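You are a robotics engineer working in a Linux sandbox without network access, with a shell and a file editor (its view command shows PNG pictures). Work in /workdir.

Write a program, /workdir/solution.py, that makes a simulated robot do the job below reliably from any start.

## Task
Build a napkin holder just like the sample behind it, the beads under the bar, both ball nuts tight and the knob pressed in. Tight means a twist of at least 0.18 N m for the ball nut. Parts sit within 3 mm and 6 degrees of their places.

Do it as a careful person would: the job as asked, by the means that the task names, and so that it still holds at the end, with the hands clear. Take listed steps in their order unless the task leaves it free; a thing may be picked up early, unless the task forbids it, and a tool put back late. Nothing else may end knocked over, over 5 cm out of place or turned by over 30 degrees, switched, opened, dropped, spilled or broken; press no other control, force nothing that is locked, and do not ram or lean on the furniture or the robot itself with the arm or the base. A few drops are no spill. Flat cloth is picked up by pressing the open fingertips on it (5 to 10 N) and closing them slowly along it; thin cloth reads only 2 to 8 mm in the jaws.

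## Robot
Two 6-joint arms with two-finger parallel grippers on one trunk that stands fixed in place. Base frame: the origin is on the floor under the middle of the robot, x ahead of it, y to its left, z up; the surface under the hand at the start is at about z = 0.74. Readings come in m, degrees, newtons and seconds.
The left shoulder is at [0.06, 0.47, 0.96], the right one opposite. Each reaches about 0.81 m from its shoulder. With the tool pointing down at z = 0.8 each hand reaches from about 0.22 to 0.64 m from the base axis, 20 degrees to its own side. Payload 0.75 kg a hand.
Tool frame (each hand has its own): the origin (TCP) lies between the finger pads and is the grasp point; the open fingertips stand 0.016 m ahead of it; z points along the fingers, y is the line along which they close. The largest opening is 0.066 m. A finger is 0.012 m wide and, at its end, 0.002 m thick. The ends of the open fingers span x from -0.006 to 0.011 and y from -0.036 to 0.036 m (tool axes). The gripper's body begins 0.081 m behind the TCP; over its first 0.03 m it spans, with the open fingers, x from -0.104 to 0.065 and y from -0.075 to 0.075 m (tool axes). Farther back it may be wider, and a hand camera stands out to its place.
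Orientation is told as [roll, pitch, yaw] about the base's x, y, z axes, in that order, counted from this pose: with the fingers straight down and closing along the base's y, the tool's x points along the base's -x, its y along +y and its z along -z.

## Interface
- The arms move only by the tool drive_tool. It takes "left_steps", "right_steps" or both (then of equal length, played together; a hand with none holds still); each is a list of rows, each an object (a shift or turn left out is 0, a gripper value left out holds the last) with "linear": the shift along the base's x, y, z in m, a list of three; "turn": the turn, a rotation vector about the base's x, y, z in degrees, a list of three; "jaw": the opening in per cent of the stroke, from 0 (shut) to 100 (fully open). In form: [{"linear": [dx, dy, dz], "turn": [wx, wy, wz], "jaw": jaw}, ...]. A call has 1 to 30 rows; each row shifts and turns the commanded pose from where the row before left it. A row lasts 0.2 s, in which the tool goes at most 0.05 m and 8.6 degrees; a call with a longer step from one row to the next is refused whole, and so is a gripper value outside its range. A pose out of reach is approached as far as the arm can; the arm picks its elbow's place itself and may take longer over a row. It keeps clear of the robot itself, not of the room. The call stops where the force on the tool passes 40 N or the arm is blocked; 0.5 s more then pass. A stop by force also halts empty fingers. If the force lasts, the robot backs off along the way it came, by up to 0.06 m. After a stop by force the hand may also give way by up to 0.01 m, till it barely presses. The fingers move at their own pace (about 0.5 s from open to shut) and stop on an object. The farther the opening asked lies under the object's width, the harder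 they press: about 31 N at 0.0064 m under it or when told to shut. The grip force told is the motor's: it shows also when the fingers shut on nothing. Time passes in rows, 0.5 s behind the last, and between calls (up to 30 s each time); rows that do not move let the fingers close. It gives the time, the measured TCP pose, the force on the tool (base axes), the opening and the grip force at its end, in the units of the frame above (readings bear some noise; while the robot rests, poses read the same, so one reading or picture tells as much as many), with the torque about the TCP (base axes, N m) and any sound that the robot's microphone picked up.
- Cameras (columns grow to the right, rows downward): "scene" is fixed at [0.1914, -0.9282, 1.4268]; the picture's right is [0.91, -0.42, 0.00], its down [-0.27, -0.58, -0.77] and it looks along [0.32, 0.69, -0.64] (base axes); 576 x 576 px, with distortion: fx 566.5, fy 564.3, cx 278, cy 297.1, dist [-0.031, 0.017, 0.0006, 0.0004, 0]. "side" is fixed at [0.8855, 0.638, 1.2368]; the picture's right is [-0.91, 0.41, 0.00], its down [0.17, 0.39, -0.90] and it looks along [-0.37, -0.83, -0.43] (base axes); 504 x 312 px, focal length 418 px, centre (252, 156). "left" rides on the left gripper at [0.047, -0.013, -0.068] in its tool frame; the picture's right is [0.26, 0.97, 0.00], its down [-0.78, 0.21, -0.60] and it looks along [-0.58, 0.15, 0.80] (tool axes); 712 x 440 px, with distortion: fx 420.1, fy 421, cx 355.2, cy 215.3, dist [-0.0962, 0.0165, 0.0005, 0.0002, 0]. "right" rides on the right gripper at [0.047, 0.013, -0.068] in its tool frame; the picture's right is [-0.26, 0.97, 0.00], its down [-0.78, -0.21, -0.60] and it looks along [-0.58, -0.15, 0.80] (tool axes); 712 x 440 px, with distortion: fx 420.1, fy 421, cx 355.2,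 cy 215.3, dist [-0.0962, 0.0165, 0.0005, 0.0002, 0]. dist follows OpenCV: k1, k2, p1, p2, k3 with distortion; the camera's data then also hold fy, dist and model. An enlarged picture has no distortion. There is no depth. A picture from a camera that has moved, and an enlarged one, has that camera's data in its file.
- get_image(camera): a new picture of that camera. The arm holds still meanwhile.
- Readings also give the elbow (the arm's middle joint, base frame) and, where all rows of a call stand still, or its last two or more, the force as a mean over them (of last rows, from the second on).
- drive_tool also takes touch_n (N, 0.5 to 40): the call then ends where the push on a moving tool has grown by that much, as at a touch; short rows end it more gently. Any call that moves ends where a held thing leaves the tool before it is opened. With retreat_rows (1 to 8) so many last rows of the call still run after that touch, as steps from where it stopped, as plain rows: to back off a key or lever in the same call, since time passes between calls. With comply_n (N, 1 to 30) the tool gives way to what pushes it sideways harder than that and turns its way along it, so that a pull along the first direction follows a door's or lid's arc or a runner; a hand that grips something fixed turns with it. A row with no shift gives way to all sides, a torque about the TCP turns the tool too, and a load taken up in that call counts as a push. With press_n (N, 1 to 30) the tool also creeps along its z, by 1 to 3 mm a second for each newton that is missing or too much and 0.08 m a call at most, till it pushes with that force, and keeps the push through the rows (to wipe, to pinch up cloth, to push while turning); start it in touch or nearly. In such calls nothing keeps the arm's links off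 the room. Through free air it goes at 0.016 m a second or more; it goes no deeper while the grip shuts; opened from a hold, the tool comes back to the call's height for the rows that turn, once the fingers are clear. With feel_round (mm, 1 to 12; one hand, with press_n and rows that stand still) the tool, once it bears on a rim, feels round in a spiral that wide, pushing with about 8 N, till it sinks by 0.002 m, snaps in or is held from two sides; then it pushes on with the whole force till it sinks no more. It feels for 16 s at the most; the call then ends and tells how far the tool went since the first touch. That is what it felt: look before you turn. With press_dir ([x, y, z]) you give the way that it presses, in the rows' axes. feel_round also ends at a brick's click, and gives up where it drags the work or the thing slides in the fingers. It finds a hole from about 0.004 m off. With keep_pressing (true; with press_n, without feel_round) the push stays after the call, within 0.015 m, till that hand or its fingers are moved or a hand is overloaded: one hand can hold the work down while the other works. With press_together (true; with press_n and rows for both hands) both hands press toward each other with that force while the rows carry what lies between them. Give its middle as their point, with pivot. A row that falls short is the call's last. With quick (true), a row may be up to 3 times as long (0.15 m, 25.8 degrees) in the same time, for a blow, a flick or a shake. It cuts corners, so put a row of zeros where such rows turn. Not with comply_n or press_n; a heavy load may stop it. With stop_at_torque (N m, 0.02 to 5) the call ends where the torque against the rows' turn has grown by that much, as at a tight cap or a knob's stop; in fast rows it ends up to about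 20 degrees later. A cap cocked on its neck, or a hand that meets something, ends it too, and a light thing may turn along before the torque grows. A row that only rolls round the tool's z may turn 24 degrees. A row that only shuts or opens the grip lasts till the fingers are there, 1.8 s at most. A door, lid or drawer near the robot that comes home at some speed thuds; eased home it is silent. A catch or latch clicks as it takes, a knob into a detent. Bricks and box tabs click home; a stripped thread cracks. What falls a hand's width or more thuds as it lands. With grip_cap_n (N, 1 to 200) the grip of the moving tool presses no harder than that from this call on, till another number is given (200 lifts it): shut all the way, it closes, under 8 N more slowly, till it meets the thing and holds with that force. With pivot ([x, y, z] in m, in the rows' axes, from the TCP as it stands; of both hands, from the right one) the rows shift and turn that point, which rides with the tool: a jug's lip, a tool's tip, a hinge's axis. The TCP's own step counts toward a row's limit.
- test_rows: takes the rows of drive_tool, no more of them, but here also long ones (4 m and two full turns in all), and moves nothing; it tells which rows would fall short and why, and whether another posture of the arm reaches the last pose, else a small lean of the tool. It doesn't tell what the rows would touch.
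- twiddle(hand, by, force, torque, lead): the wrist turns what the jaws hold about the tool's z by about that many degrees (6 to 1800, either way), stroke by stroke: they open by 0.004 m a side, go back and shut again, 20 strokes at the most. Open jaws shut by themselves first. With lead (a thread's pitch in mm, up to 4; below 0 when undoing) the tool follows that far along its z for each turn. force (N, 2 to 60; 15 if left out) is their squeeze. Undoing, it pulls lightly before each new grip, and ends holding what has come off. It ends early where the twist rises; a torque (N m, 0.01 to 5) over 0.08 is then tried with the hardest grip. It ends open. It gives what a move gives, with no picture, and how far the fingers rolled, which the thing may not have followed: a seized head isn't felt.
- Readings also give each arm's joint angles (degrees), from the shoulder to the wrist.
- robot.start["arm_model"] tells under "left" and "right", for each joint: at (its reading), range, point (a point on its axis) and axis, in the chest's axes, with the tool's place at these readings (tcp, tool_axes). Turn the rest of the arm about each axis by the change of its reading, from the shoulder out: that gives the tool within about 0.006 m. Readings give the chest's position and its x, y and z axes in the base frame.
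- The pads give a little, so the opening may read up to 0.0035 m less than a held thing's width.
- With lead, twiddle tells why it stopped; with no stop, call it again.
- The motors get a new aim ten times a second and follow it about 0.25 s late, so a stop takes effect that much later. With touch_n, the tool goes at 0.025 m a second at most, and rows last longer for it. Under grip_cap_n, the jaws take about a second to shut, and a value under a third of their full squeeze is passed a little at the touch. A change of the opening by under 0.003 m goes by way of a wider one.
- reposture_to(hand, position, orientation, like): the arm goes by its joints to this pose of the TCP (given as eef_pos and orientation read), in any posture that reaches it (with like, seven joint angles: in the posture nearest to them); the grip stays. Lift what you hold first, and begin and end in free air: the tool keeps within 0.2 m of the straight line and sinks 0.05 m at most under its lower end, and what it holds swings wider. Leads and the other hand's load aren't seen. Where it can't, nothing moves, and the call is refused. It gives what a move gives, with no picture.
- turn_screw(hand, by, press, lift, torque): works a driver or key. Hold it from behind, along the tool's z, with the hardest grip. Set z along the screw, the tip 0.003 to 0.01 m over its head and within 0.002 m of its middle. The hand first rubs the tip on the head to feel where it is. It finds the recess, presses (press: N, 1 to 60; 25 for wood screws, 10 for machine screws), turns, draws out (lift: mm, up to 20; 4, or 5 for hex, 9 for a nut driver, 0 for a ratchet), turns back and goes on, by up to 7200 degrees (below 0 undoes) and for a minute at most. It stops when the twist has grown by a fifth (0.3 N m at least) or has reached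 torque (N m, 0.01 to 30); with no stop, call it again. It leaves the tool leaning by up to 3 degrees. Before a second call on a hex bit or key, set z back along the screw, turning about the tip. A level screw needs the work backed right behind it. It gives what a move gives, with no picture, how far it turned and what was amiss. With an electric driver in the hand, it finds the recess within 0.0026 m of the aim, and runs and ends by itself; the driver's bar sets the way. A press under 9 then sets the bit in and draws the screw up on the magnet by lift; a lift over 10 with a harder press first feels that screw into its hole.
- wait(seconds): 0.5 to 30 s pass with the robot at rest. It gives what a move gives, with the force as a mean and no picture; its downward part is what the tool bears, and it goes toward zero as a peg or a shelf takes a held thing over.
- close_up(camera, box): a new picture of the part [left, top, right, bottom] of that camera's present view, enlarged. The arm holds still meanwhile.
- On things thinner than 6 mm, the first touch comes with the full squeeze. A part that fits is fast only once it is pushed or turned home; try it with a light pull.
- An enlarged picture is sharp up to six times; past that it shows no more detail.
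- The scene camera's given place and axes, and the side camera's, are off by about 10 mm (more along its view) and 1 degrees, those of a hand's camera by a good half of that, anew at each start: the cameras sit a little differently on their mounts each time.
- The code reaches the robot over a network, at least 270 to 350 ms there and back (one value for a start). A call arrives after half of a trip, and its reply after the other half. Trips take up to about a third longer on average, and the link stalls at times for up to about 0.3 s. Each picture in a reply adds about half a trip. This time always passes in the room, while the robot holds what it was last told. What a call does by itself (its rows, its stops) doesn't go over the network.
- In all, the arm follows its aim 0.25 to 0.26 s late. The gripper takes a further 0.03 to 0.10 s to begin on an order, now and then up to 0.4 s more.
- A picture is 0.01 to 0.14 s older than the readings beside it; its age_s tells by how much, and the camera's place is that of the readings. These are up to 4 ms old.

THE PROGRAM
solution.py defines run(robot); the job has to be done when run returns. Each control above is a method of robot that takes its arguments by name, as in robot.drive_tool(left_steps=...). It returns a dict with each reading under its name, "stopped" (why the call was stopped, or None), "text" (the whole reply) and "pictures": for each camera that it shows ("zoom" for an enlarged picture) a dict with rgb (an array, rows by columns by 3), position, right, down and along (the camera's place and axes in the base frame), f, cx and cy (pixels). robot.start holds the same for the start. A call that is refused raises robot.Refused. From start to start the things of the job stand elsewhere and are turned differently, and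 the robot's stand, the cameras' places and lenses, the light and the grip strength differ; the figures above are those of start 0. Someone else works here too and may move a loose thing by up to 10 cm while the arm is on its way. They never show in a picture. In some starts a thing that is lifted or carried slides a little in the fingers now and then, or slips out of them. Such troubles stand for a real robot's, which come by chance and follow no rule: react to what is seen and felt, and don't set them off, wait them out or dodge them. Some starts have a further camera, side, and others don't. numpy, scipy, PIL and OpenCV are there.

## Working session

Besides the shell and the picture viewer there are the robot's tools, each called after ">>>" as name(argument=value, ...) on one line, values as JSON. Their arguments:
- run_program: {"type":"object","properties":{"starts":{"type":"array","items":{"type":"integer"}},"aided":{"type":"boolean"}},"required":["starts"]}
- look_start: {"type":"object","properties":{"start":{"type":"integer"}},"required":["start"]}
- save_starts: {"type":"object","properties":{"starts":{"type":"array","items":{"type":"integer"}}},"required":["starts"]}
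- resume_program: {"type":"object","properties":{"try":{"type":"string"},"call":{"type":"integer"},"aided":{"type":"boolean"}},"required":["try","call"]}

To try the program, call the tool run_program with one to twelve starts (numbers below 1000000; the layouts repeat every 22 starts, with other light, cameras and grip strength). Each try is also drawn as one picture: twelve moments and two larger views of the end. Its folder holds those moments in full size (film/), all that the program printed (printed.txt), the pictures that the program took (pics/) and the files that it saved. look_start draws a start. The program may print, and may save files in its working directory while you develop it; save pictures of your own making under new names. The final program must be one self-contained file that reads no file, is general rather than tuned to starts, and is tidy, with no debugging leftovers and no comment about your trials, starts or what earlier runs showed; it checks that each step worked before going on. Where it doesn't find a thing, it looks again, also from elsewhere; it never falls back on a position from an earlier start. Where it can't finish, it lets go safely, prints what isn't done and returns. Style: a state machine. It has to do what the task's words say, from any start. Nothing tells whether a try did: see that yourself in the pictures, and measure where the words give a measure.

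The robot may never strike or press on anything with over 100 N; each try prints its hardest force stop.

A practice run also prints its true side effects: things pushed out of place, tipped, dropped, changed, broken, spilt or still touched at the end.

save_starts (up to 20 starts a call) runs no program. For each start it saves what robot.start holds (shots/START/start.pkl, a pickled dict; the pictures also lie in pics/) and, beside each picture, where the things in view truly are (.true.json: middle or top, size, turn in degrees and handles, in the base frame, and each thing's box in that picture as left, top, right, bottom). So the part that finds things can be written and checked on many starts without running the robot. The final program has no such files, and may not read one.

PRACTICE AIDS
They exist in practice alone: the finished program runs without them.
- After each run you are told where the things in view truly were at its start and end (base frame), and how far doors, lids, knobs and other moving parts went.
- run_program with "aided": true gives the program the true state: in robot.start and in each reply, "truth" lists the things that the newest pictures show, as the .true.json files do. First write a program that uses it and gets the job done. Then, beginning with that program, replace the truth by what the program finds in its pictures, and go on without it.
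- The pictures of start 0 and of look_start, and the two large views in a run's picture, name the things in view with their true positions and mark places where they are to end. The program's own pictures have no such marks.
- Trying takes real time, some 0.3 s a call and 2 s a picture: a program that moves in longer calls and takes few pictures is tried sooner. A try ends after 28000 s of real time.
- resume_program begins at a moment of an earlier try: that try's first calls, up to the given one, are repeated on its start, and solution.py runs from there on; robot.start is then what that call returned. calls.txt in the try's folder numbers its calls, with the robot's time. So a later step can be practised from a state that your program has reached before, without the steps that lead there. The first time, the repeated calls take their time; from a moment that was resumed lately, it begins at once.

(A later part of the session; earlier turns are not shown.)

```bash
cd /workdir; cat src/l_job.py
```

```text
# ---------------------------------------------------------------- the job

PATIENCE = 9        # how many troubles in a row are borne before the job is given up
STAMINA = 150       # how many states may pass without a further part being in place
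PULLS = 14          # how often the base is drawn or its way cleared, at the most


class Job:
    """The state machine: each state is a method that returns the next one."""

    def __init__(self, robot):
        self.robot, self.belief = robot, Belief()
        self.arms = [Arm(robot, self.belief, hand) for hand in ("left", "right")]
        self.world = World(self.belief)
        self.eyes = Eyes(robot, self.belief, self.world)
        self.planner = Planner(self.world, self.arms)
        self.hands = Hands(self.world, self.eyes, self.planner)
        self.move = self.seat = self.arm = None
        self.troubles = self.idle = self.progress = self.pulls = 0
        self.awkward, self.doubts = [], []

    def run(self, state):
        while state:
            self.idle += 1
            state = self.leave if self.idle > STAMINA else state
            try:
                note_state(self, state)  #dbg
                state = state()
            except (Trouble, self.robot.Refused) as trouble:
                print(trouble)
                log("TROUBLE", trouble)  #dbg
                self.troubles += 1
                state = None if state == self.leave else self.recover if self.troubles < PATIENCE else self.leave

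    # getting one's bearings

    def survey(self):
        """Take the arms out of the way and find the fixtures."""
        world, eyes = self.world, self.eyes
        for arm in self.arms:
            eyes.learn_mount(arm, None if self.troubles else self.robot.start["pictures"][arm.hand])
            self.hands.park(arm)
        views = eyes.scene_views(WORK if self.troubles else None)
        for fixture in (world.sample, world.rack, world.tray, world.base):
            eyes.align(views)
            if not eyes.find_fixture(fixture, views, eyes.scene_camera, ["scene"]):
                raise Trouble(f"the {fixture.name} was not found")
        return self.calibrate

    def calibrate(self):
        """Let each hand see the fixtures from several sides, which tells the arm's errors and their exact places."""
        world = self.world
        for arm in [arm for arm in self.arms if arm.held] or self.arms[::-1]:
            side = -math.copysign(1, arm.shoulder[1])
            own = min(world.rack, world.tray, key=lambda fixture: norm(fixture.T[:3, 3] - arm.shoulder))
            for fixture, distance, turn, slope in ((own, 0.34, 0, 15), (world.base, 0.38, 0, 25), (world.base, 0.32, 70, 20),
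                                                   (world.base, 0.32, -60, 30)):
                self.hands.view(arm, fixture.T[:3, 3], distance, turn * side, slope)
        if any(arm.held for arm in self.arms):
            return self.choose
        return self.take_stock if world.parts else self.read_sample

    def read_sample(self):
        """See in the sample which spindles are to be dark and which pale; a hidden one is like its fellow in the other row."""
        target, seen = self.world.sample.T[:3, 3] + UP * 0.05, []
        for arm in self.arms:
            self.hands.park(arm)
        closer = (self.hands.view(arm, target, distance, turn, 50)
                  for distance, turn, arm in itertools.product((0.32, 0.44), (40, -40), self.arms))
        for view in filter(None, itertools.chain([self.eyes.scene_close_up(target)], closer)):
            seen.append(self.eyes.sample_woods(view))
            woods = np.ma.masked_invalid(seen).mean(0).filled(math.nan)
            woods = np.where(np.isnan(woods), np.roll(woods, 4), woods)
            dark, pale = np.sort(woods)[3:5]
            log("PATTERN", (woods > dark).astype(int), woods)  #dbg
            if np.isfinite(woods).all() and pale > dark + 0.35:
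                self.world.lay_out([SPINDLES[int(wood > dark)] for wood in woods])
                return self.take_stock
        raise Trouble("the sample's spindles cannot be made out")

    def take_stock(self):
        """Make sure from the scene camera of where the fixtures and the loose parts are, and find those that are not there."""
        world, eyes = self.world, self.eyes
        for arm in self.arms:
            self.hands.park(arm)
        views = eyes.scene_views(WORK)
        for fixture in world.fixtures[:3]:
            before = fixture.T
            if not eyes.confirm(fixture, views) and eyes.find_fixture(fixture, views, eyes.scene_camera, ["scene"]):
                if norm(difference(fixture.T, before) * vec(1, 1, 1, 0.1, 0.1, 0.1)) > 0.005:
                    return self.calibrate
            eyes.align(views)
        eyes.find_parts(views, [part for part in world.parts if not part.arm and not part.done], 0.07)
        return self.choose

    def search(self):
        """Look with the hands' cameras for the parts that are nowhere to be seen."""
        world, eyes = self.world, self.eyes
        missing = world.missing
        places = [part.last_seen for part in missing if part.last_seen is not None]
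        places += [fixture.T[:3, 3] for fixture in (world.rack, world.base, world.tray)]
        grid = [vec(x, y, TRAY_Z) for x in (0.3, 0.47, 0.64) for y in np.arange(-0.66, 0.45, 0.18)]
        eyes.refuted.clear()
        for place in places + sorted(grid, key=lambda point: norm(point - places[0])):
            view = self.hands.view(self.hands.nearest(place), vec(*place[:2], TRAY_Z), 0.3, (0, 50, -50)[self.troubles % 3])
            if view:
                eyes.find_seated(view, missing, world.stage)
                eyes.find_parts([view], [part for part in missing if part.local is None], 0.2, around(place, 0.18))
            if not world.missing:
                return self.choose
        for part in missing:
            part.sought = True
        if world.missing:
            self.troubles += PATIENCE // 3
            raise Trouble(f"a {world.missing[0].kind.name} is nowhere to be seen")
        return self.choose

    def recover(self):
        """Get one's bearings again after a trouble. A part in hand stays over the table, and is to be taken anew."""
        world, eyes = self.world, self.eyes
        for arm in self.arms:
            arm.planned = arm.q
        if not world.parts:
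            return self.survey
        fixture = self.seat.fixture if self.seat else world.base
        arm = self.hands.nearest(fixture.T[:3, 3])
        if not arm.held:
            return self.take_stock
        for turn in (0, 45, -45):
            view = self.hands.view(arm, fixture.T[:3, 3], 0.36, turn)
            if view and fixture in view.marks:
                arm.held.failed.append((arm, arm.held.grasp))
                arm.held.grasp = Grasp(arm.held.grasp.T, min(arm.held.grasp.width, arm.width + 0.002), fitting=False)
                return self.choose
            if view and eyes.find_fixture(fixture, [view], arm.camera_function(arm.q), arm.names, around(fixture.T[:3, 3], 0.1)):
                return self.calibrate
        return self.take_stock

    # the work

    def choose(self):
        """Decide what to do next."""
        world, planner = self.world, self.planner
        done = sum(seat.done for seat in world.seats)
        if done > self.progress:
            self.progress, self.troubles, self.idle = done, 0, 0
        if not world.stage:
            return self.leave
        held = next((arm.held for arm in self.arms if arm.held), None)
        if not held and world.missing:
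            return self.search
        if not held and not any(seat.part for seat in world.stage):
            if self.pulls < PULLS and planner.pulls():
                return self.shift_base
            self.awkward = [] if done else planner.stranded()
            if self.awkward:
                return self.loosen
        for seat in sorted(world.stage, key=planner.urgency):
            self.seat, self.arm = seat, None
            if seat.part and seat.part.kind is seat.kind and not held:
                return self.screw if seat.kind is NUT and not seat.fast else self.check
            self.move = None if seat.part or held and held.kind is not seat.kind else planner.route(seat)
            if self.move:
                log("MOVE", seat.kind.name, self.move.arm.hand, "%.1f/%.1f" % (self.move.effort, self.move.cost), self.move.final,  #dbg
                    self.move.part.T[:3, 3], self.move.spot[:3, 3])  #dbg
                return self.carry if held else self.pick
        log("NO ROUTE", world.stage[0].kind.name)  #dbg
        if held:
            self.move = planner.stow(held)
            return self.carry if self.move else self.leave
        if self.pulls < PULLS and planner.pulls():
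            return self.shift_base
        self.awkward = [part for part in world.parts if not part.done and part.shoves < SHOVES
                        and any(seat.kind is part.kind for seat in world.stage)]
        return self.loosen if self.awkward else self.leave

    def loosen(self):
        """Bring a part that lies awkwardly to where it can be taken: carry it there, or else draw it out."""
        world, planner = self.world, self.planner
        part = min(self.awkward, key=lambda part: part.shoves)
        part.shoves += 1
        self.seat = None
        self.move = planner.stow(part, lambda points: world.off_base(points) > 0.035)
        log("LOOSEN", part.kind.name, part.T[:3, 3], part.T[2, :3], self.move and self.move.effort)  #dbg
        if self.move and self.move.effort < AWKWARD:
            return self.pick
        drag = None if part.seat else planner.drag(part)
        if drag:
            log("DRAG", drag.arm.hand, "%.1f/%.1f" % (drag.effort, drag.cost), drag.shift * 1e3)  #dbg
            self.hands.drag(drag)
        elif self.move:
            return self.pick
        else:
            part.shoves += 1
            view = self.hands.view(self.hands.nearest(part.T[:3, 3]), part.T[:3, 3], 0.2, (0, 60, -60)[part.shoves % 3])
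            if view:
                self.hands.regard(view, part)
        return self.choose

    def shift_base(self):
        """Clear the way for the base, and draw it within reach."""
        world = self.world
        pulls = self.planner.pulls()
        self.pulls, self.seat = self.pulls + 1, None
        outline = np.vstack([apply(T, BASE_AREA) for _, T in pulls])
        swept = cKDTree(outline[:, :2])
        log("PULLS", [int(r) for r, _ in pulls], difference(pulls[-1][1], world.base.T) * U6)  #dbg
        for part in world.things(*world.fixtures):
            points = apply(part.T, part.kind.bulk)
            if not part.seat and points[:, 2].min() < TABLE_Z + 0.012 and swept.query(points[:, :2])[0].min() < 0.012:
                self.move = self.planner.stow(part, lambda points: swept.query(points[..., :2])[0] > 0.03)
                if self.move:
                    return self.pick
        rod = pulls[0][0]
        arm = self.hands.pull(rod, [T for _, T in itertools.takewhile(lambda pull: pull[0] == rod, pulls[:5])])
        view = self.hands.view(arm, world.base.T[:3, 3], 0.3, 0, 20)
        log("base", difference(world.base.T, pulls[-1][1]) * U6)  #dbg
        if not view or world.base not in view.marks:
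            raise Trouble("the base is not where it was drawn")
        return self.choose

    def pick(self):
        return self.carry if self.hands.pick(self.move) else self.choose

    def carry(self):
        move = self.move
        self.arm, self.seat = move.arm, move.seat
        if not move.seat:
            self.hands.set_down(move.arm, move.spot)
            return self.choose
        if move.part.kind is NUT:
            self.hands.start_nut(move.arm, move.seat)
            return self.screw
        self.hands.put_in(move.arm, move.seat, move.final)
        return self.check if move.final else self.choose

    def screw(self):
        """Turn the nut, stroke by stroke, down its rod until it meets the collar; the last strokes are slower."""
        seat, hands = self.seat, self.hands
        self.arm = self.arm or hands.reach_nut(seat)
        for _ in range(16):
            hands.wind_back(self.arm, seat)
            if seat.snug:
                return self.tighten
            seat.snug = hands.stroke(self.arm, (11 if hands.height(seat.part, seat) < 0.0035 else 20) * DEG)
        raise Trouble("the ball nut does not come down")

    def tighten(self):
        """Turn the nut on slowly until it withstands the full twist; if the fingers slip, they press down less."""
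        seat, twists = self.seat, []
        for press in (6, 6, 3, 3, 0, 0):
            twists.append(self.hands.wrench(self.arm, press))
            seat.fast = twists[-1] >= TIGHT
            if seat.fast:
                return self.check
            if len(twists) > 1 and max(twists) < 0.04:
                seat.snug = False
                return self.screw
            self.hands.wind_back(self.arm, seat)
        self.doubts.append(f"a ball nut slips in the fingers at {max(twists):.2f} N m")
        seat.fast = True
        return self.check

    def check(self):
        """See that the part sits all the way down in its seat, if need be from several sides."""
        seat, part, hands = self.seat, self.seat.part, self.hands
        arm = self.arm or hands.nearest(seat.T[:3, 3])
        if self.arm:
            hands.rise(arm, 0.022)
        margin = 0.003 if seat.fast or seat.failures > 1 else 0.0016 if seat.push else 0.0022
        heights, located = [], False
        for turn in [None] * bool(self.arm) + [0, 60, -60]:
            view = self.eyes.look(arm) if turn is None else hands.view(arm, seat.T[:3, 3], 0.22, turn, 35)
            if view and seat.fixture in view.marks:
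                located = True
                if self.eyes.inspect(view, seat):
                    heights.append(hands.height(part, seat))
                    log("CHECK", seat.kind.name, "%.1f" % (heights[-1] * 1e3))  #dbg
                    if -0.003 < heights[-1] < margin:
                        seat.done = part.kind is not KNOB or seat.fast or seat.failures > 1
                        return self.choose if seat.done else self.press
                    if len(heights) > 1 and min(heights) > 0:
                        break
        if heights and max(heights) > 0:
            return self.press
        if located:
            part.lose()
        raise Trouble(f"the {seat.kind.name} is not in its place")

    def press(self):
        """Press home a part that stands too high, a long one on both its ends; if that does not help, put it in anew."""
        seat, part = self.seat, self.seat.part
        seat.failures += 1
        if seat.failures > 5 or part.kind is NUT:
            self.doubts.append(f"a {part.kind.name} does not seem to sit all the way down")
            seat.done = True
            return self.choose
        if seat.failures == 3:
            part.move(part.T)
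            return self.choose
        top = np.abs(part.T[2, :3]) @ part.kind.high
        for along in (-0.045, 0.045) if part.kind.length > 0.1 else (0.0,):
            self.arm = self.hands.poke(seat, apply(part.T, (along, 0, 0)) + UP * top)
        return self.check

    def leave(self):
        """Tell what is not done, put down what is in hand, and take the hands away."""
        undone = [seat.kind.name for seat in self.world.seats if not seat.done]
        if undone or not self.world.seats:
            print("Not done:", ", ".join(undone) or "the whole holder")
        for doubt in self.doubts:
            print("Not done:", doubt)
        for arm in self.arms:
            arm.planned = arm.q
            if arm.held:
                move = self.planner.stow(arm.held)
                self.hands.put_down(arm, move and move.spot)
        for arm in self.arms:
            self.hands.park(arm)


def run(robot):
    robot = record(robot)  #dbg
    job = Job(robot)
    job.run(dev_start(job))  #dbg
```

```bash
cd /workdir; cat src/k_hands.py
```

```text
# ---------------------------------------------------------------- handling

ROD_GRASPS = sum((pinch(14, floor, tilt, cost=floor / 40) for floor in (28, 55, 82) for tilt in (0, 12, 24, 36, 45)), [])
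NUT_GRASPS = sum((pinch(25, 86, tilt) for tilt in (0, 12, 24, 36)), [])
PROBES = [np.zeros(3)] * 3 + [radius * MM * heading((k + radius) * 2.1) for radius in (1.1, 1.6, 2.2) for k in range(3)]
WOUND_BACK = 162 * DEG      # how far the last joint turns to each side in a stroke on a nut
NUT_DEPTH, NUT_JAW = 0.005, 0.037     # how far ahead of the tool's origin a nut is gripped, and the opening between strokes
TIGHT = 0.18                # N m


class Hands:
    """What the arms can do: get about, look, take, put down, put in, press, screw and pull."""

    def __init__(self, world, eyes, planner):
        self.world, self.eyes, self.planner, self.arms = world, eyes, planner, planner.arms

    # getting about

    def above(self, arm, T, height, step=0.025):
        """Joint angles that rise from T by up to that height, drawn toward the shoulder as far as the arm's length asks."""
        inward, path = unit((arm.shoulder - T[:3, 3]) * vec(1, 1, 0)), []
        for z in np.linspace(0, height, math.ceil(height / step) + 1)[1:]:
            tries = (arm.joints_for(shifted(T, UP * z + inward * d), 4 * DEG) for d in np.arange(0, 0.1, 0.004))
            path += list(itertools.islice((q for q in tries if q is not None), 1))
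        return path

    def headroom(self, arm, path, relief, width):
        poses = np.array([arm.tool_at(q) for q in path])
        points = list(hand_points(poses, width, 0.0))
        if arm.held:
            points.append(spread_out(poses @ arm.held.local, arm.held.kind.bulk))
        return min(relief.rooms(np.hstack(points), 19)[0].min(), clear_of_beam(poses).min() + 0.012)

    def go(self, arm, T, jaw=None, height=0.0):
        """Go to that height over a pose: up, across at the lowest level that is clear, and down."""
        end = arm.joints_for(T, 4 * DEG)
        if end is None:
            raise Trouble(f"the {arm.hand} hand cannot get there")
        relief, width = Relief(self.world.things()), max(arm.width, jaw or 0)
        rising = [arm.planned] + self.above(arm, arm.tool_at(arm.planned), 0.2)
        sinking = ([end] + self.above(arm, T, height))[-1:]
        sinking += self.above(arm, arm.tool_at(sinking[0]), 0.2)
        ways = []
        for level in np.arange(TABLE_Z, 1.15, 0.02):
            up, down = (path[:1] + [q for q in path[1:] if arm.tool_at(q)[2, 3] < level] for path in (rising, sinking))
            if not ways or (len(up), len(down)) != (len(ways[-1][1]), len(ways[-1][2])):
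                ways.append((self.headroom(arm, up[-1:] + arm.swing(up[-1], down[-1], 0.015), relief, width), up, down))
                if ways[-1][0] > 0.014:
                    break
        room, up, down = max(ways, key=lambda way: way[0])
        log("go", arm.hand, T[:3, 3], "room %.0f" % (room * 1e3), len(up), len(down))  #dbg
        if room < 0.002:
            raise Trouble(f"the {arm.hand} hand has no clear way")
        if len(up) > 1 and jaw is not None:
            arm.drive(up[1:])
            up = up[-1:]
        arm.drive(up[1:] + up[1:][-1:] + arm.swing(up[-1], down[-1], 0.032 if arm.held else 0.044) + down[::-1], jaw)

    def park(self, arm):
        side = math.copysign(1, arm.shoulder[1])
        T = pose(arm.shoulder + vec(0.2, side * 0.1, 0.09), tool_axes(side * 1.6))
        if norm((arm.T - T)[:3, 3]) > 0.03:
            self.go(arm, T)

    def travel(self, arm, T, jaw=None, height=0.0):
        for other in self.arms:
            if other is not arm:
                self.park(other)
        self.go(arm, T, jaw, height)

    def view(self, arm, target, distance=0.3, turn=0, slope=20):
        """Look at a point from that far, turned from the arm's own direction and sloping by about so many degrees."""
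        radial = math.atan2(*(target - arm.shoulder)[1::-1])
        ray = arm.mount[:3, :3] @ unit(vec(0, -0.2, 1))
        ways = np.array(list(itertools.product(range(-150, 151, 15), range(0, 51, 10), distance + vec(0, 0.04, 0.08))))
        axes = (tool_axes(radial + a * DEG, (b - 24) * DEG) for a, b, _ in ways)
        poses = np.array([pose(target - R @ (ray * way[2] + arm.mount[:3, 3]), R) for R, way in zip(axes, ways)])
        cost = arm.strain(poses) + (((ways - (turn, slope, distance)) / (40, 15, 0.04)) ** 2).sum(1)
        cost[poses[:, 2, 3] < 0.93] = np.inf
        if not np.isfinite(cost.min()):
            return None
        self.travel(arm, poses[cost.argmin()], None if arm.held else STROKE)
        return self.eyes.look(arm)

    def nearest(self, point):
        """The arm that has something in hand, or else the one nearer to the point."""
        return min(self.arms, key=lambda arm: (not arm.held, norm(point - arm.shoulder)))

    def hover(self, arm, T, target, jaw):
        """Go to a pose over T, clear of the target, from which the camera has that in view, and look."""
        poses = np.array([shifted(T, UP * up - T[:3, 2] * back + T[:3, 0] * vec(1, 1, 0) * aside)
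                          for up in (0, 0.018, 0.036, 0.06, 0.09) for back in (0, 0.02, 0.04) for aside in (0, 0.025, 0.05)])
        seen = np.array([apply(inv(P @ arm.mount), target) for P in poses])
        relief, height = Relief(self.world.things()), poses[:, 2, 3] - T[2, 3]
        low = height < max(0.034, relief.top(target, 3) + 0.012 - apply(T, TIP)[2])
        cost = (np.maximum(np.abs(np.arctan2(seen[:, 1], seen[:, 2])) / DEG - 17, 0) / 4) ** 2 + 9 * low
        cost += 15 * np.linalg.norm((poses - T)[:, :3, 3], axis=1)
        cost += arm.strain(poses) + crowding(relief, shifted(poses, -UP * 0.012), jaw, 0.0)
        self.travel(arm, poses[cost.argmin()] if np.isfinite(cost.min()) else shifted(T, UP * 0.04), jaw)
        return self.eyes.look(arm)

    def sight(self, arm, fixture, insist=True):
        """Make sure of how the held part sits and of the fixture's place, if need be from nearby where more of that shows."""
        eyes, start = self.eyes, arm.tool_at(arm.planned)
        view = eyes.look(arm)
        if arm.held:
            eyes.check_hold(view, arm)
            if arm.width < arm.held.grasp.width - 0.0036:
                raise Trouble(f"the {arm.held.kind.name} has slid in the fingers")
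        if fixture in view.marks or not insist and eyes.outline_shown(view, fixture, view.T) < 150:
            return
        relief, gaze, choices = Relief(self.world.things()), view.rays(view.centre - (0, 0.35 * view.f[1]))[0], []
        for up, share in itertools.product((0.03, 0.06, 0.1), (0, 0.25, 0.5, 0.75, 1)):
            offset = (fixture.T - view.T)[:3, 3] - UP * up
            shift = UP * up + share * (offset - gaze * offset[2] / min(gaze[2], -0.4)) * vec(1, 1, 0)
            q = arm.joints_for(shifted(start, shift))
            if q is not None and self.headroom(arm, [q], relief, arm.width) > 0.004:
                shown = eyes.outline_shown(view, fixture, shifted(view.T, shift))
                choices.append((1000 * norm(shift) - min(shown, 220), shifted(start, shift)))
        for _, T in sorted(choices, key=lambda choice: choice[0])[:6:2]:
            self.go(arm, T)
            if fixture in eyes.look(arm).marks:
                return self.go(arm, start, height=0.008)
        raise Trouble(f"the {fixture.name} is not where it was")

    def poise(self, arm, T):
        """From nearby, come over the pose and down into it, ready to go on down."""
        q, offset = arm.joints_for(T, 6 * DEG), apply(arm.T, TIP) - apply(T, TIP)
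        if q is None:
            raise Trouble(f"the {arm.hand} hand cannot get there")
        over = arm.joints_for(shifted(T, UP * offset[2]), 6 * DEG) if offset[2] > 0.012 and norm(offset[:2]) > 0.005 else None
        path = [] if over is None else arm.swing(arm.planned, over, 0.025) + [over]
        arm.drive(path + arm.swing(arm.planned if over is None else over, q, 0.025), run_up=arm.sides(q, -UP))

    def lower(self, arm, depth, pace=0.004):
        count = max(math.ceil(abs(depth) / pace), 1)
        if arm.slide([-UP * depth / count] * count, rest=1)["stopped"]:
            raise Trouble(f"the {arm.hand} hand ran into something")

    def rise(self, arm, height):
        """Go straight up by that height, however far the command had been ahead of the tool."""
        arm.planned = arm.q
        arm.drive(self.above(arm, arm.T, height, 0.006), rest=1)

    def descend(self, arm, point, level, pace=0.005):
        """Go down till the point of the tool is at the level or is held up; tells by how much it stays above."""
        spare, depth = 0.008, apply(arm.T, point)[2] - level
        for _ in range(4):
            if depth < 0.0008 or spare < 0:
                break
            self.lower(arm, depth, pace)
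            depth = apply(arm.T, point)[2] - level
            spare -= depth
        return depth

    def come_down(self, arm, T, point, within=0.0008, clear=0.0):
        """Go straight down into the pose from above it, where the tool is clear; tells by how much the tool stays short."""
        self.poise(arm, shifted(T, UP * max(clear, 0.02)))
        if clear > 0.02:
            arm.settle(shifted(T, UP * clear), point, 0.002)
            self.lower(arm, clear - 0.02, 0.007)
        arm.settle(shifted(T, UP * 0.02), point, within)
        short = self.descend(arm, point, apply(T, point)[2])
        log("down", difference(arm.T @ pose(point), T @ pose(point)) * U6, arm.force)  #dbg
        return short

    # taking and leaving

    def regard(self, view, part, reach=0.03):
        """Make sure of a loose part's place in a view."""
        if not self.eyes.refind(view, part, reach):
            self.eyes.refuted.append((part.kind, part.T[:3, 3]))
            part.lose()
            raise Trouble(f"a {part.kind.name} is not where it was")

    def pick(self, move):
        """Take the part, or find that it lies otherwise than the move supposed."""
        arm, part, plain = move.arm, move.part, move.grasp.plain
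        for _ in range(3):
            self.regard(self.hover(arm, move.taking, apply(move.taking, TIP), plain.width + 2 * move.grasp.gap + 0.001), part)
            grasps = [grasp for grasp in part.kind.grasps if grasp.plain is plain]
            new = self.planner.takes(arm, part, Relief(self.world.things(part)), grasps, move.taking).get(plain)
            if not new or new.effort > move.effort + 2.5:
                return False
            change, gap = difference(new.taking, move.taking), move.grasp.gap
            move.taking, move.grasp = new.taking, new.grasp
            if norm(change[:3]) < 0.01 and norm(change[3:]) < 16 * DEG and gap == move.grasp.gap:
                break
        part.failed.append((arm, plain))
        clear = apply(part.T, part.kind.bulk)[:, 2].max() + 0.008 - apply(move.taking, TIP)[2]
        if self.come_down(arm, move.taking, TIP, clear=clear * (clear > 0.024)) > 0.0025:
            raise Trouble(f"the fingers did not get down beside the {part.kind.name}")
        if abs(apply(inv(arm.T) @ move.taking, TIP)[1]) > 0.0016:
            arm.planned = arm.q
            arm.drive(arm.straight(arm.T, move.taking, 0.002) or [], rest=1)
            log("centred", difference(arm.T @ pose(TIP), move.taking @ pose(TIP)) * U6, "y %.1f" % (apply(inv(arm.T) @ move.taking, TIP)[1] * 1e3), arm.force)  #dbg
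        gentle = part.seat is not None and move.grasp is not plain
        arm.play([], 0.0, **({"grip_cap_n": 5} if gentle else {}))
        log("grip %.1f %.1f" % (arm.width * 1e3, arm.squeeze), difference(arm.T, move.taking) * U6, arm.force)  #dbg
        if not -0.0042 < arm.width - plain.width < 0.001 + 0.004 * gentle:
            arm.play([], plain.width + 2 * move.grasp.gap, grip_cap_n=200)
            raise Trouble(f"the fingers did not close on the {part.kind.name}")
        offset = apply(inv(arm.T) @ move.taking, TIP) - TIP
        part.move(arm.T @ pose(offset * vec(1, 0, 1)) @ inv(plain.T), arm=arm)
        part.grasp = plain
        self.rise(arm, 0.022)
        log("lift", difference(arm.T, move.taking) * U6, arm.force)  #dbg
        if gentle:
            arm.play([], 0.0, grip_cap_n=200)
        part.failed.pop()
        return True

    def letting_go(self, arm, spot, lift, seat=None):
        """The tool's pose that has the held part at the spot, in the handiest of the turns that are alike."""
        part = arm.held
        grasp = Grasp(inv(part.local), part.grasp.width)
        found = options(arm, spot @ part.kind.alike, [grasp], Relief(self.world.things()), lift, marks=marks_of(seat), tight=True)
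        if not found:
            raise Trouble(f"the {part.kind.name} cannot be put there as it is held")
        return found[grasp][1]

    def let_go(self, arm, T, seat=None):
        part = arm.held
        arm.relax(0.0)
        part.move(T, seat)
        arm.play([], part.grasp.width + 0.008)

    def set_down(self, arm, spot):
        part = arm.held
        self.travel(arm, self.letting_go(arm, spot, 0.022), height=0.04)
        self.eyes.check_hold(self.eyes.look(arm), arm)
        if self.come_down(arm, self.letting_go(arm, spot, 0.022), part.local[:3, 3], 0.003) > 0.004:
            raise Trouble(f"the {part.kind.name} met something on its way down")
        self.let_go(arm, Relief(self.world.things()).lay(part.kind, part.T))
        self.rise(arm, 0.02)

    def drag(self, move):
        """Draw a part along the table under the shut fingertips, or find that it lies otherwise than the move supposed."""
        arm, part, before = move.arm, move.part, move.part.T
        self.regard(self.hover(arm, move.taking, before[:3, 3], 0.0), part)
        slip, shift = (part.T - before)[:3, 3], move.shift
        if norm(slip) > 0.005 or abs(abs(part.T[2, 2]) - abs(before[2, 2])) > 0.3:
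            return
        self.come_down(arm, shifted(move.taking, slip - UP * 0.0015), TIP)
        path = arm.straight(arm.T, shifted(arm.T, shift), 0.005)
        if not path:
            raise Trouble(f"the {arm.hand} hand cannot get there")
        arm.planned, start = arm.q, arm.T
        arm.drive([arm.q] * 7 + path[:23], press_n=3, press_dir=[0, 0, -1])
        log("dragged", difference(arm.T, start) * U6, shift * 1e3, arm.force)  #dbg
        arm.lose_aim()
        part.move(shifted(move.spot, (slip + (arm.T - start)[:3, 3] - shift) * vec(1, 1, 0)))
        self.rise(arm, 0.03)
        self.regard(self.view(arm, part.T[:3, 3], 0.22) or self.eyes.look(arm), part, 0.02 + norm(shift))

    def put_down(self, arm, spot):
        """Get rid of the held part gently: over the spot if it can be reached, else right where the hand is."""
        if spot is not None:
            with contextlib.suppress(Trouble):
                self.travel(arm, self.letting_go(arm, spot, 0.022), height=0.04)
        part = arm.held
        if part:
            arm.slide([-UP * 0.008] * math.ceil((part.T[2, 3] - TABLE_Z) / 0.008), touch_n=4)
            self.let_go(arm, part.T)

    # putting in

    def height(self, part, seat):
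        return part.T[2, 3] - seat.T[2, 3]

    def sink(self, arm, seat, entry):
        """Let the held part gently down past a height at which it has to find its way in; tells whether it did."""
        part, borne = arm.held, 0.0
        for _ in range(5):
            over = self.height(part, seat) - entry
            if over < -0.0035 or arm.force[2] > 6 or borne > 5:
                break
            if over > 0.001:
                self.lower(arm, over + 0.0035, 0.003)
            else:
                borne += 2.5
                arm.bear(2.5, rest=1)
            log("sink", difference(part.T, shifted(seat.T, UP * entry))[:3] * 1e3, arm.force, borne)  #dbg
        return self.height(part, seat) < entry - 0.003

    def enter(self, arm, seat, placed):
        """Bring the held part over a seat and start it in; placed is the part's pose there, in the fixture's axes.

        Where it comes to bear on the rim, it is lifted and tried again, a little to one side after another."""
        part, entry, drift = arm.held, seat.entries[0], np.zeros(3)
        span, foot = part.kind.high[0] * (part.kind.length > 0.06), -placed[2, :3] * part.kind.depth

        def tool(offset=0.0):
            return shifted(seat.fixture.T @ placed, UP * (entry + 0.006) + offset) @ inv(part.local)
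        self.travel(arm, tool(), height=0.016)
        self.sight(arm, seat.fixture)
        for attempt, probe in enumerate(PROBES):
            self.poise(arm, tool(probe - drift))
            self.sight(arm, seat.fixture, attempt % 3 == 2)
            arm.settle(tool(probe - drift), apply(part.local, foot), 0.0006, span)
            if self.sink(arm, seat, entry):
                return
            drift += 0.4 * (apply(part.T, foot) - seat.T[:3, 3] - probe) * vec(1, 1, 0)
            drift *= min(1.0, 0.001 / norm(drift))
            self.rise(arm, 0.012)
        raise Trouble(f"the {part.kind.name} does not go in")

    def thread(self, arm, seat, entry):
        """Bring the held part on down past a further height; where it is caught, lift it and try again a little to one side."""
        start = shifted(arm.T, -UP * 0.003)
        outward = math.atan2(*(start[:3, 3] - arm.shoulder)[1::-1])
        for attempt in range(8):
            self.descend(arm, arm.held.local[:3, 3], seat.T[2, 3] + entry + 0.004, 0.006)
            log("second", (arm.held.T - shifted(seat.T, UP * entry))[:3, 3] * 1e3, arm.force)  #dbg
            if self.sink(arm, seat, entry):
                return
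            probe = np.r_[1.5 * MM * heading(outward + 2.4 * attempt), UP * (attempt // 2) * (-1) ** attempt * 0.7 * DEG]
            arm.planned = arm.q
            arm.drive(arm.straight(arm.T, nudged(start, probe), 0.003) or [], rest=1)
        raise Trouble(f"the {arm.held.kind.name} does not go over the spindles")

    def insert(self, arm, seat):
        """Bring the held part down into a seat, as far as it goes by itself; tells its pose there in the fixture's axes."""
        part = arm.held
        placed = inv(seat.fixture.T) @ self.letting_go(arm, seat.T, seat.entries[0] + 0.005, seat) @ part.local
        self.enter(arm, seat, placed)
        for entry in seat.entries[1:]:
            self.thread(arm, seat, entry)
        self.descend(arm, part.local[:3, 3], seat.T[2, 3], 0.007 if seat.entries[-1] > 0.02 else 0.003)
        log("in", difference(part.T, seat.fixture.T @ placed) * U6, arm.force)  #dbg
        return placed

    def push(self, arm, seat):
        """Press down on a part as hard as its seat asks, the harder the more often it has stood too high."""
        reply = arm.bear(min(max(seat.push, 10) + 4 * seat.failures, 32) - max(arm.force[2] - 3, 0), rest=2)
        seat.fast |= "snap" in reply["text"]
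        log("push", arm.T[:3, 3] * 1e3, arm.force)  #dbg

    def put_in(self, arm, seat, final):
        part = arm.held
        placed = self.insert(arm, seat)
        if final and seat.push:
            log("before", arm.T[:3, 3] * 1e3)  #dbg
            self.push(arm, seat)
        self.let_go(arm, shifted(seat.fixture.T @ placed, UP * max(self.height(part, seat), 0)), seat)

    def poke(self, seat, point):
        """Press on a point of a seated part with the shut fingertips; tells with which arm, if any can."""
        relief = Relief(self.world.things(seat.part))
        found = [(cost + grasp.cost, arm, T) for arm in self.arms
                 for grasp, (cost, T) in options(arm, pose(point) @ UPRIGHT, POKES, relief, 0.022, marks=marks_of(seat)).items()]
        if not found:
            return None
        _, arm, T = min(found, key=lambda item: item[0])
        local = inv(seat.fixture.T) @ T
        self.travel(arm, T, 0.0, 0.035)
        self.sight(arm, seat.fixture)
        self.come_down(arm, shifted(seat.fixture.T @ local, -UP * 0.002), TIP)
        self.push(arm, seat)
        arm.relax(0.0)
        return arm

    # screwing

    def winding(self, arm, point):
        """The upright pose over a point from which the last joint has a whole stroke before it."""
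        poses = np.array([pose(point, tool_axes(a * DEG)) for a in range(0, 360, 2)])
        miss = np.abs(arm.solve(poses)[:, 5] + WOUND_BACK)
        if np.isnan(miss).all():
            raise Trouble(f"the {arm.hand} hand cannot get there")
        return poses[np.nanargmin(miss)]

    def start_nut(self, arm, seat):
        """Set the held nut on its rod and give it the first turn."""
        nut = arm.held
        R = self.winding(arm, seat.T[:3, 3] + UP * seat.entries[0])[:3, :3]
        self.enter(arm, seat, inv(seat.fixture.T) @ pose(seat.T[:3, 3], R @ nut.local[:3, :3]))
        arm.roll(WOUND_BACK - arm.q[5], 20 * DEG)
        arm.relax(0.005)
        nut.move(shifted(seat.T, UP * 0.005), seat)
        seat.snug = False
        arm.play([], NUT_JAW)

    def reach_nut(self, seat):
        """Come down with open fingers about a nut that is on its rod."""
        arm = self.nearest(seat.T[:3, 3])
        self.travel(arm, self.winding(arm, seat.part.T[:3, 3] + UP * NUT_DEPTH), NUT_JAW, 0.035)
        self.wind_back(arm, seat)
        return arm

    def wind_back(self, arm, seat):
        """Turn the open fingers back for a new stroke, and see to it that the nut is well between them."""
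        arm.roll(-WOUND_BACK - arm.q[5], 23.5 * DEG)
        for slack in (1.0, 1.0, 1.2, 1.5):
            if not self.eyes.follow_nut(arm, seat):
                seat.part.lose()
                raise Trouble("the ball nut is not on its rod")
            place = seat.part.T[:3, 3]
            if (np.abs(apply(inv(arm.T), place) - UP * NUT_DEPTH) < slack * mm(2, 3, 4.5)).all():
                return
            arm.planned = arm.q
            self.come_down(arm, self.winding(arm, place + UP * NUT_DEPTH), np.zeros(3))
            arm.relax(0.001)
        raise Trouble("the fingers do not come to stand about the ball nut")

    def grip_nut(self, arm):
        arm.play([], 0.0)
        if abs(arm.width - 0.023) > 0.003:
            arm.play([], NUT_JAW)
            raise Trouble("the fingers did not close on the ball nut")

    def stroke(self, arm, rate):
        """Grip the nut, spin it and let it go; tells whether it met resistance."""
        self.grip_nut(arm)
        stop = arm.roll(2 * WOUND_BACK, rate, stop_at_torque=0.1)["stopped"]
        log("twist", bool(stop), "q6 %.0f" % (arm.q[5] / DEG), arm.moment, arm.force, "w %.1f" % (arm.width * 1e3))  #dbg
        snug = bool(stop) or arm.moment[2] > 0.16
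        if not snug:
            arm.idling.append(arm.moment[2])
        arm.play([], NUT_JAW)
        return snug

    def wrench(self, arm, press):
        """Twist the nut on in small steps, pressing so that the base stays; tells what twist it has surely withstood.

        Readings are noisy, so the fewer of them agree on a twist, the more is taken off it."""
        self.grip_nut(arm)
        arm.bear(press)
        readings, twist = [], 0.0
        while len(readings) < 14 and twist < TIGHT + 0.02 * (len(readings) < 10):
            arm.roll(3 * DEG, 1.5 * DEG)
            readings.append(arm.moment[2] - np.mean(arm.idling))
            twist = max([twist] + [np.mean(readings[-n:]) - 0.045 / math.sqrt(n) for n in range(2, len(readings) + 1)])
        log("WRENCH", press, "%.3f idle %.3f grip %.1f" % (twist, np.mean(arm.idling), arm.squeeze), np.array(readings), arm.force)  #dbg
        arm.bear(-press)
        arm.play([], NUT_JAW)
        arm.relax(0.0)
        return twist

    # moving the base

    def pull(self, rod, poses):
        """Draw the base along by one of its rods, so that it goes through about these poses."""
        base = self.world.base
        places = [apply(T, RODS[rod]) for T in [base.T] + poses]
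        distance = self.planner.distances(np.array(places))
        arm = self.arms[distance.max(1).argmin()]
        offset = places[distance[self.arms.index(arm)].argmax()] - places[0]
        capped = any(seat.kind is NUT and seat.part and norm((seat.T[:3, 3] - places[0])[:2]) < 0.01 for seat in self.world.seats)
        grasps, thickness, jaw = (NUT_GRASPS, 0.023, NUT_JAW) if capped else (ROD_GRASPS, 0.005, 0.026)
        found = options(arm, pose(places[0]) @ UPRIGHT, grasps, Relief(self.world.things()), 0.03, tight=True)
        found = [(cost + grasp.cost + min(arm.strain(shifted(T, offset)), 9), T) for grasp, (cost, T) in found.items()]
        if not found:
            raise Trouble("the base's rod cannot be reached")
        T = min(found, key=lambda item: item[0])[1]
        self.travel(arm, T, jaw, ROD_TOP + BASE_Z + 0.025 + 0.015 * capped - apply(T, TIP)[2])
        self.sight(arm, base)
        self.come_down(arm, shifted(T, apply(base.T, RODS[rod]) - places[0]), TIP, 0.0015)
        arm.play([], 0.0)
        if abs(arm.width - thickness) > 0.003:
            arm.play([], jaw)
            raise Trouble("the fingers did not close on the base's rod")
        start, path, goal = arm.T, [], base.T
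        for a, b, after in zip(places, places[1:], poses):
            piece = arm.straight(shifted(start, a - places[0]), shifted(start, b - places[0]), 0.006)
            if piece is None:
                break
            path, goal = path + piece, after
        self.eyes.base_drawn(goal, rod)
        try:
            arm.drive(path, rest=1)
        finally:
            arm.play([], jaw)
        return arm
```

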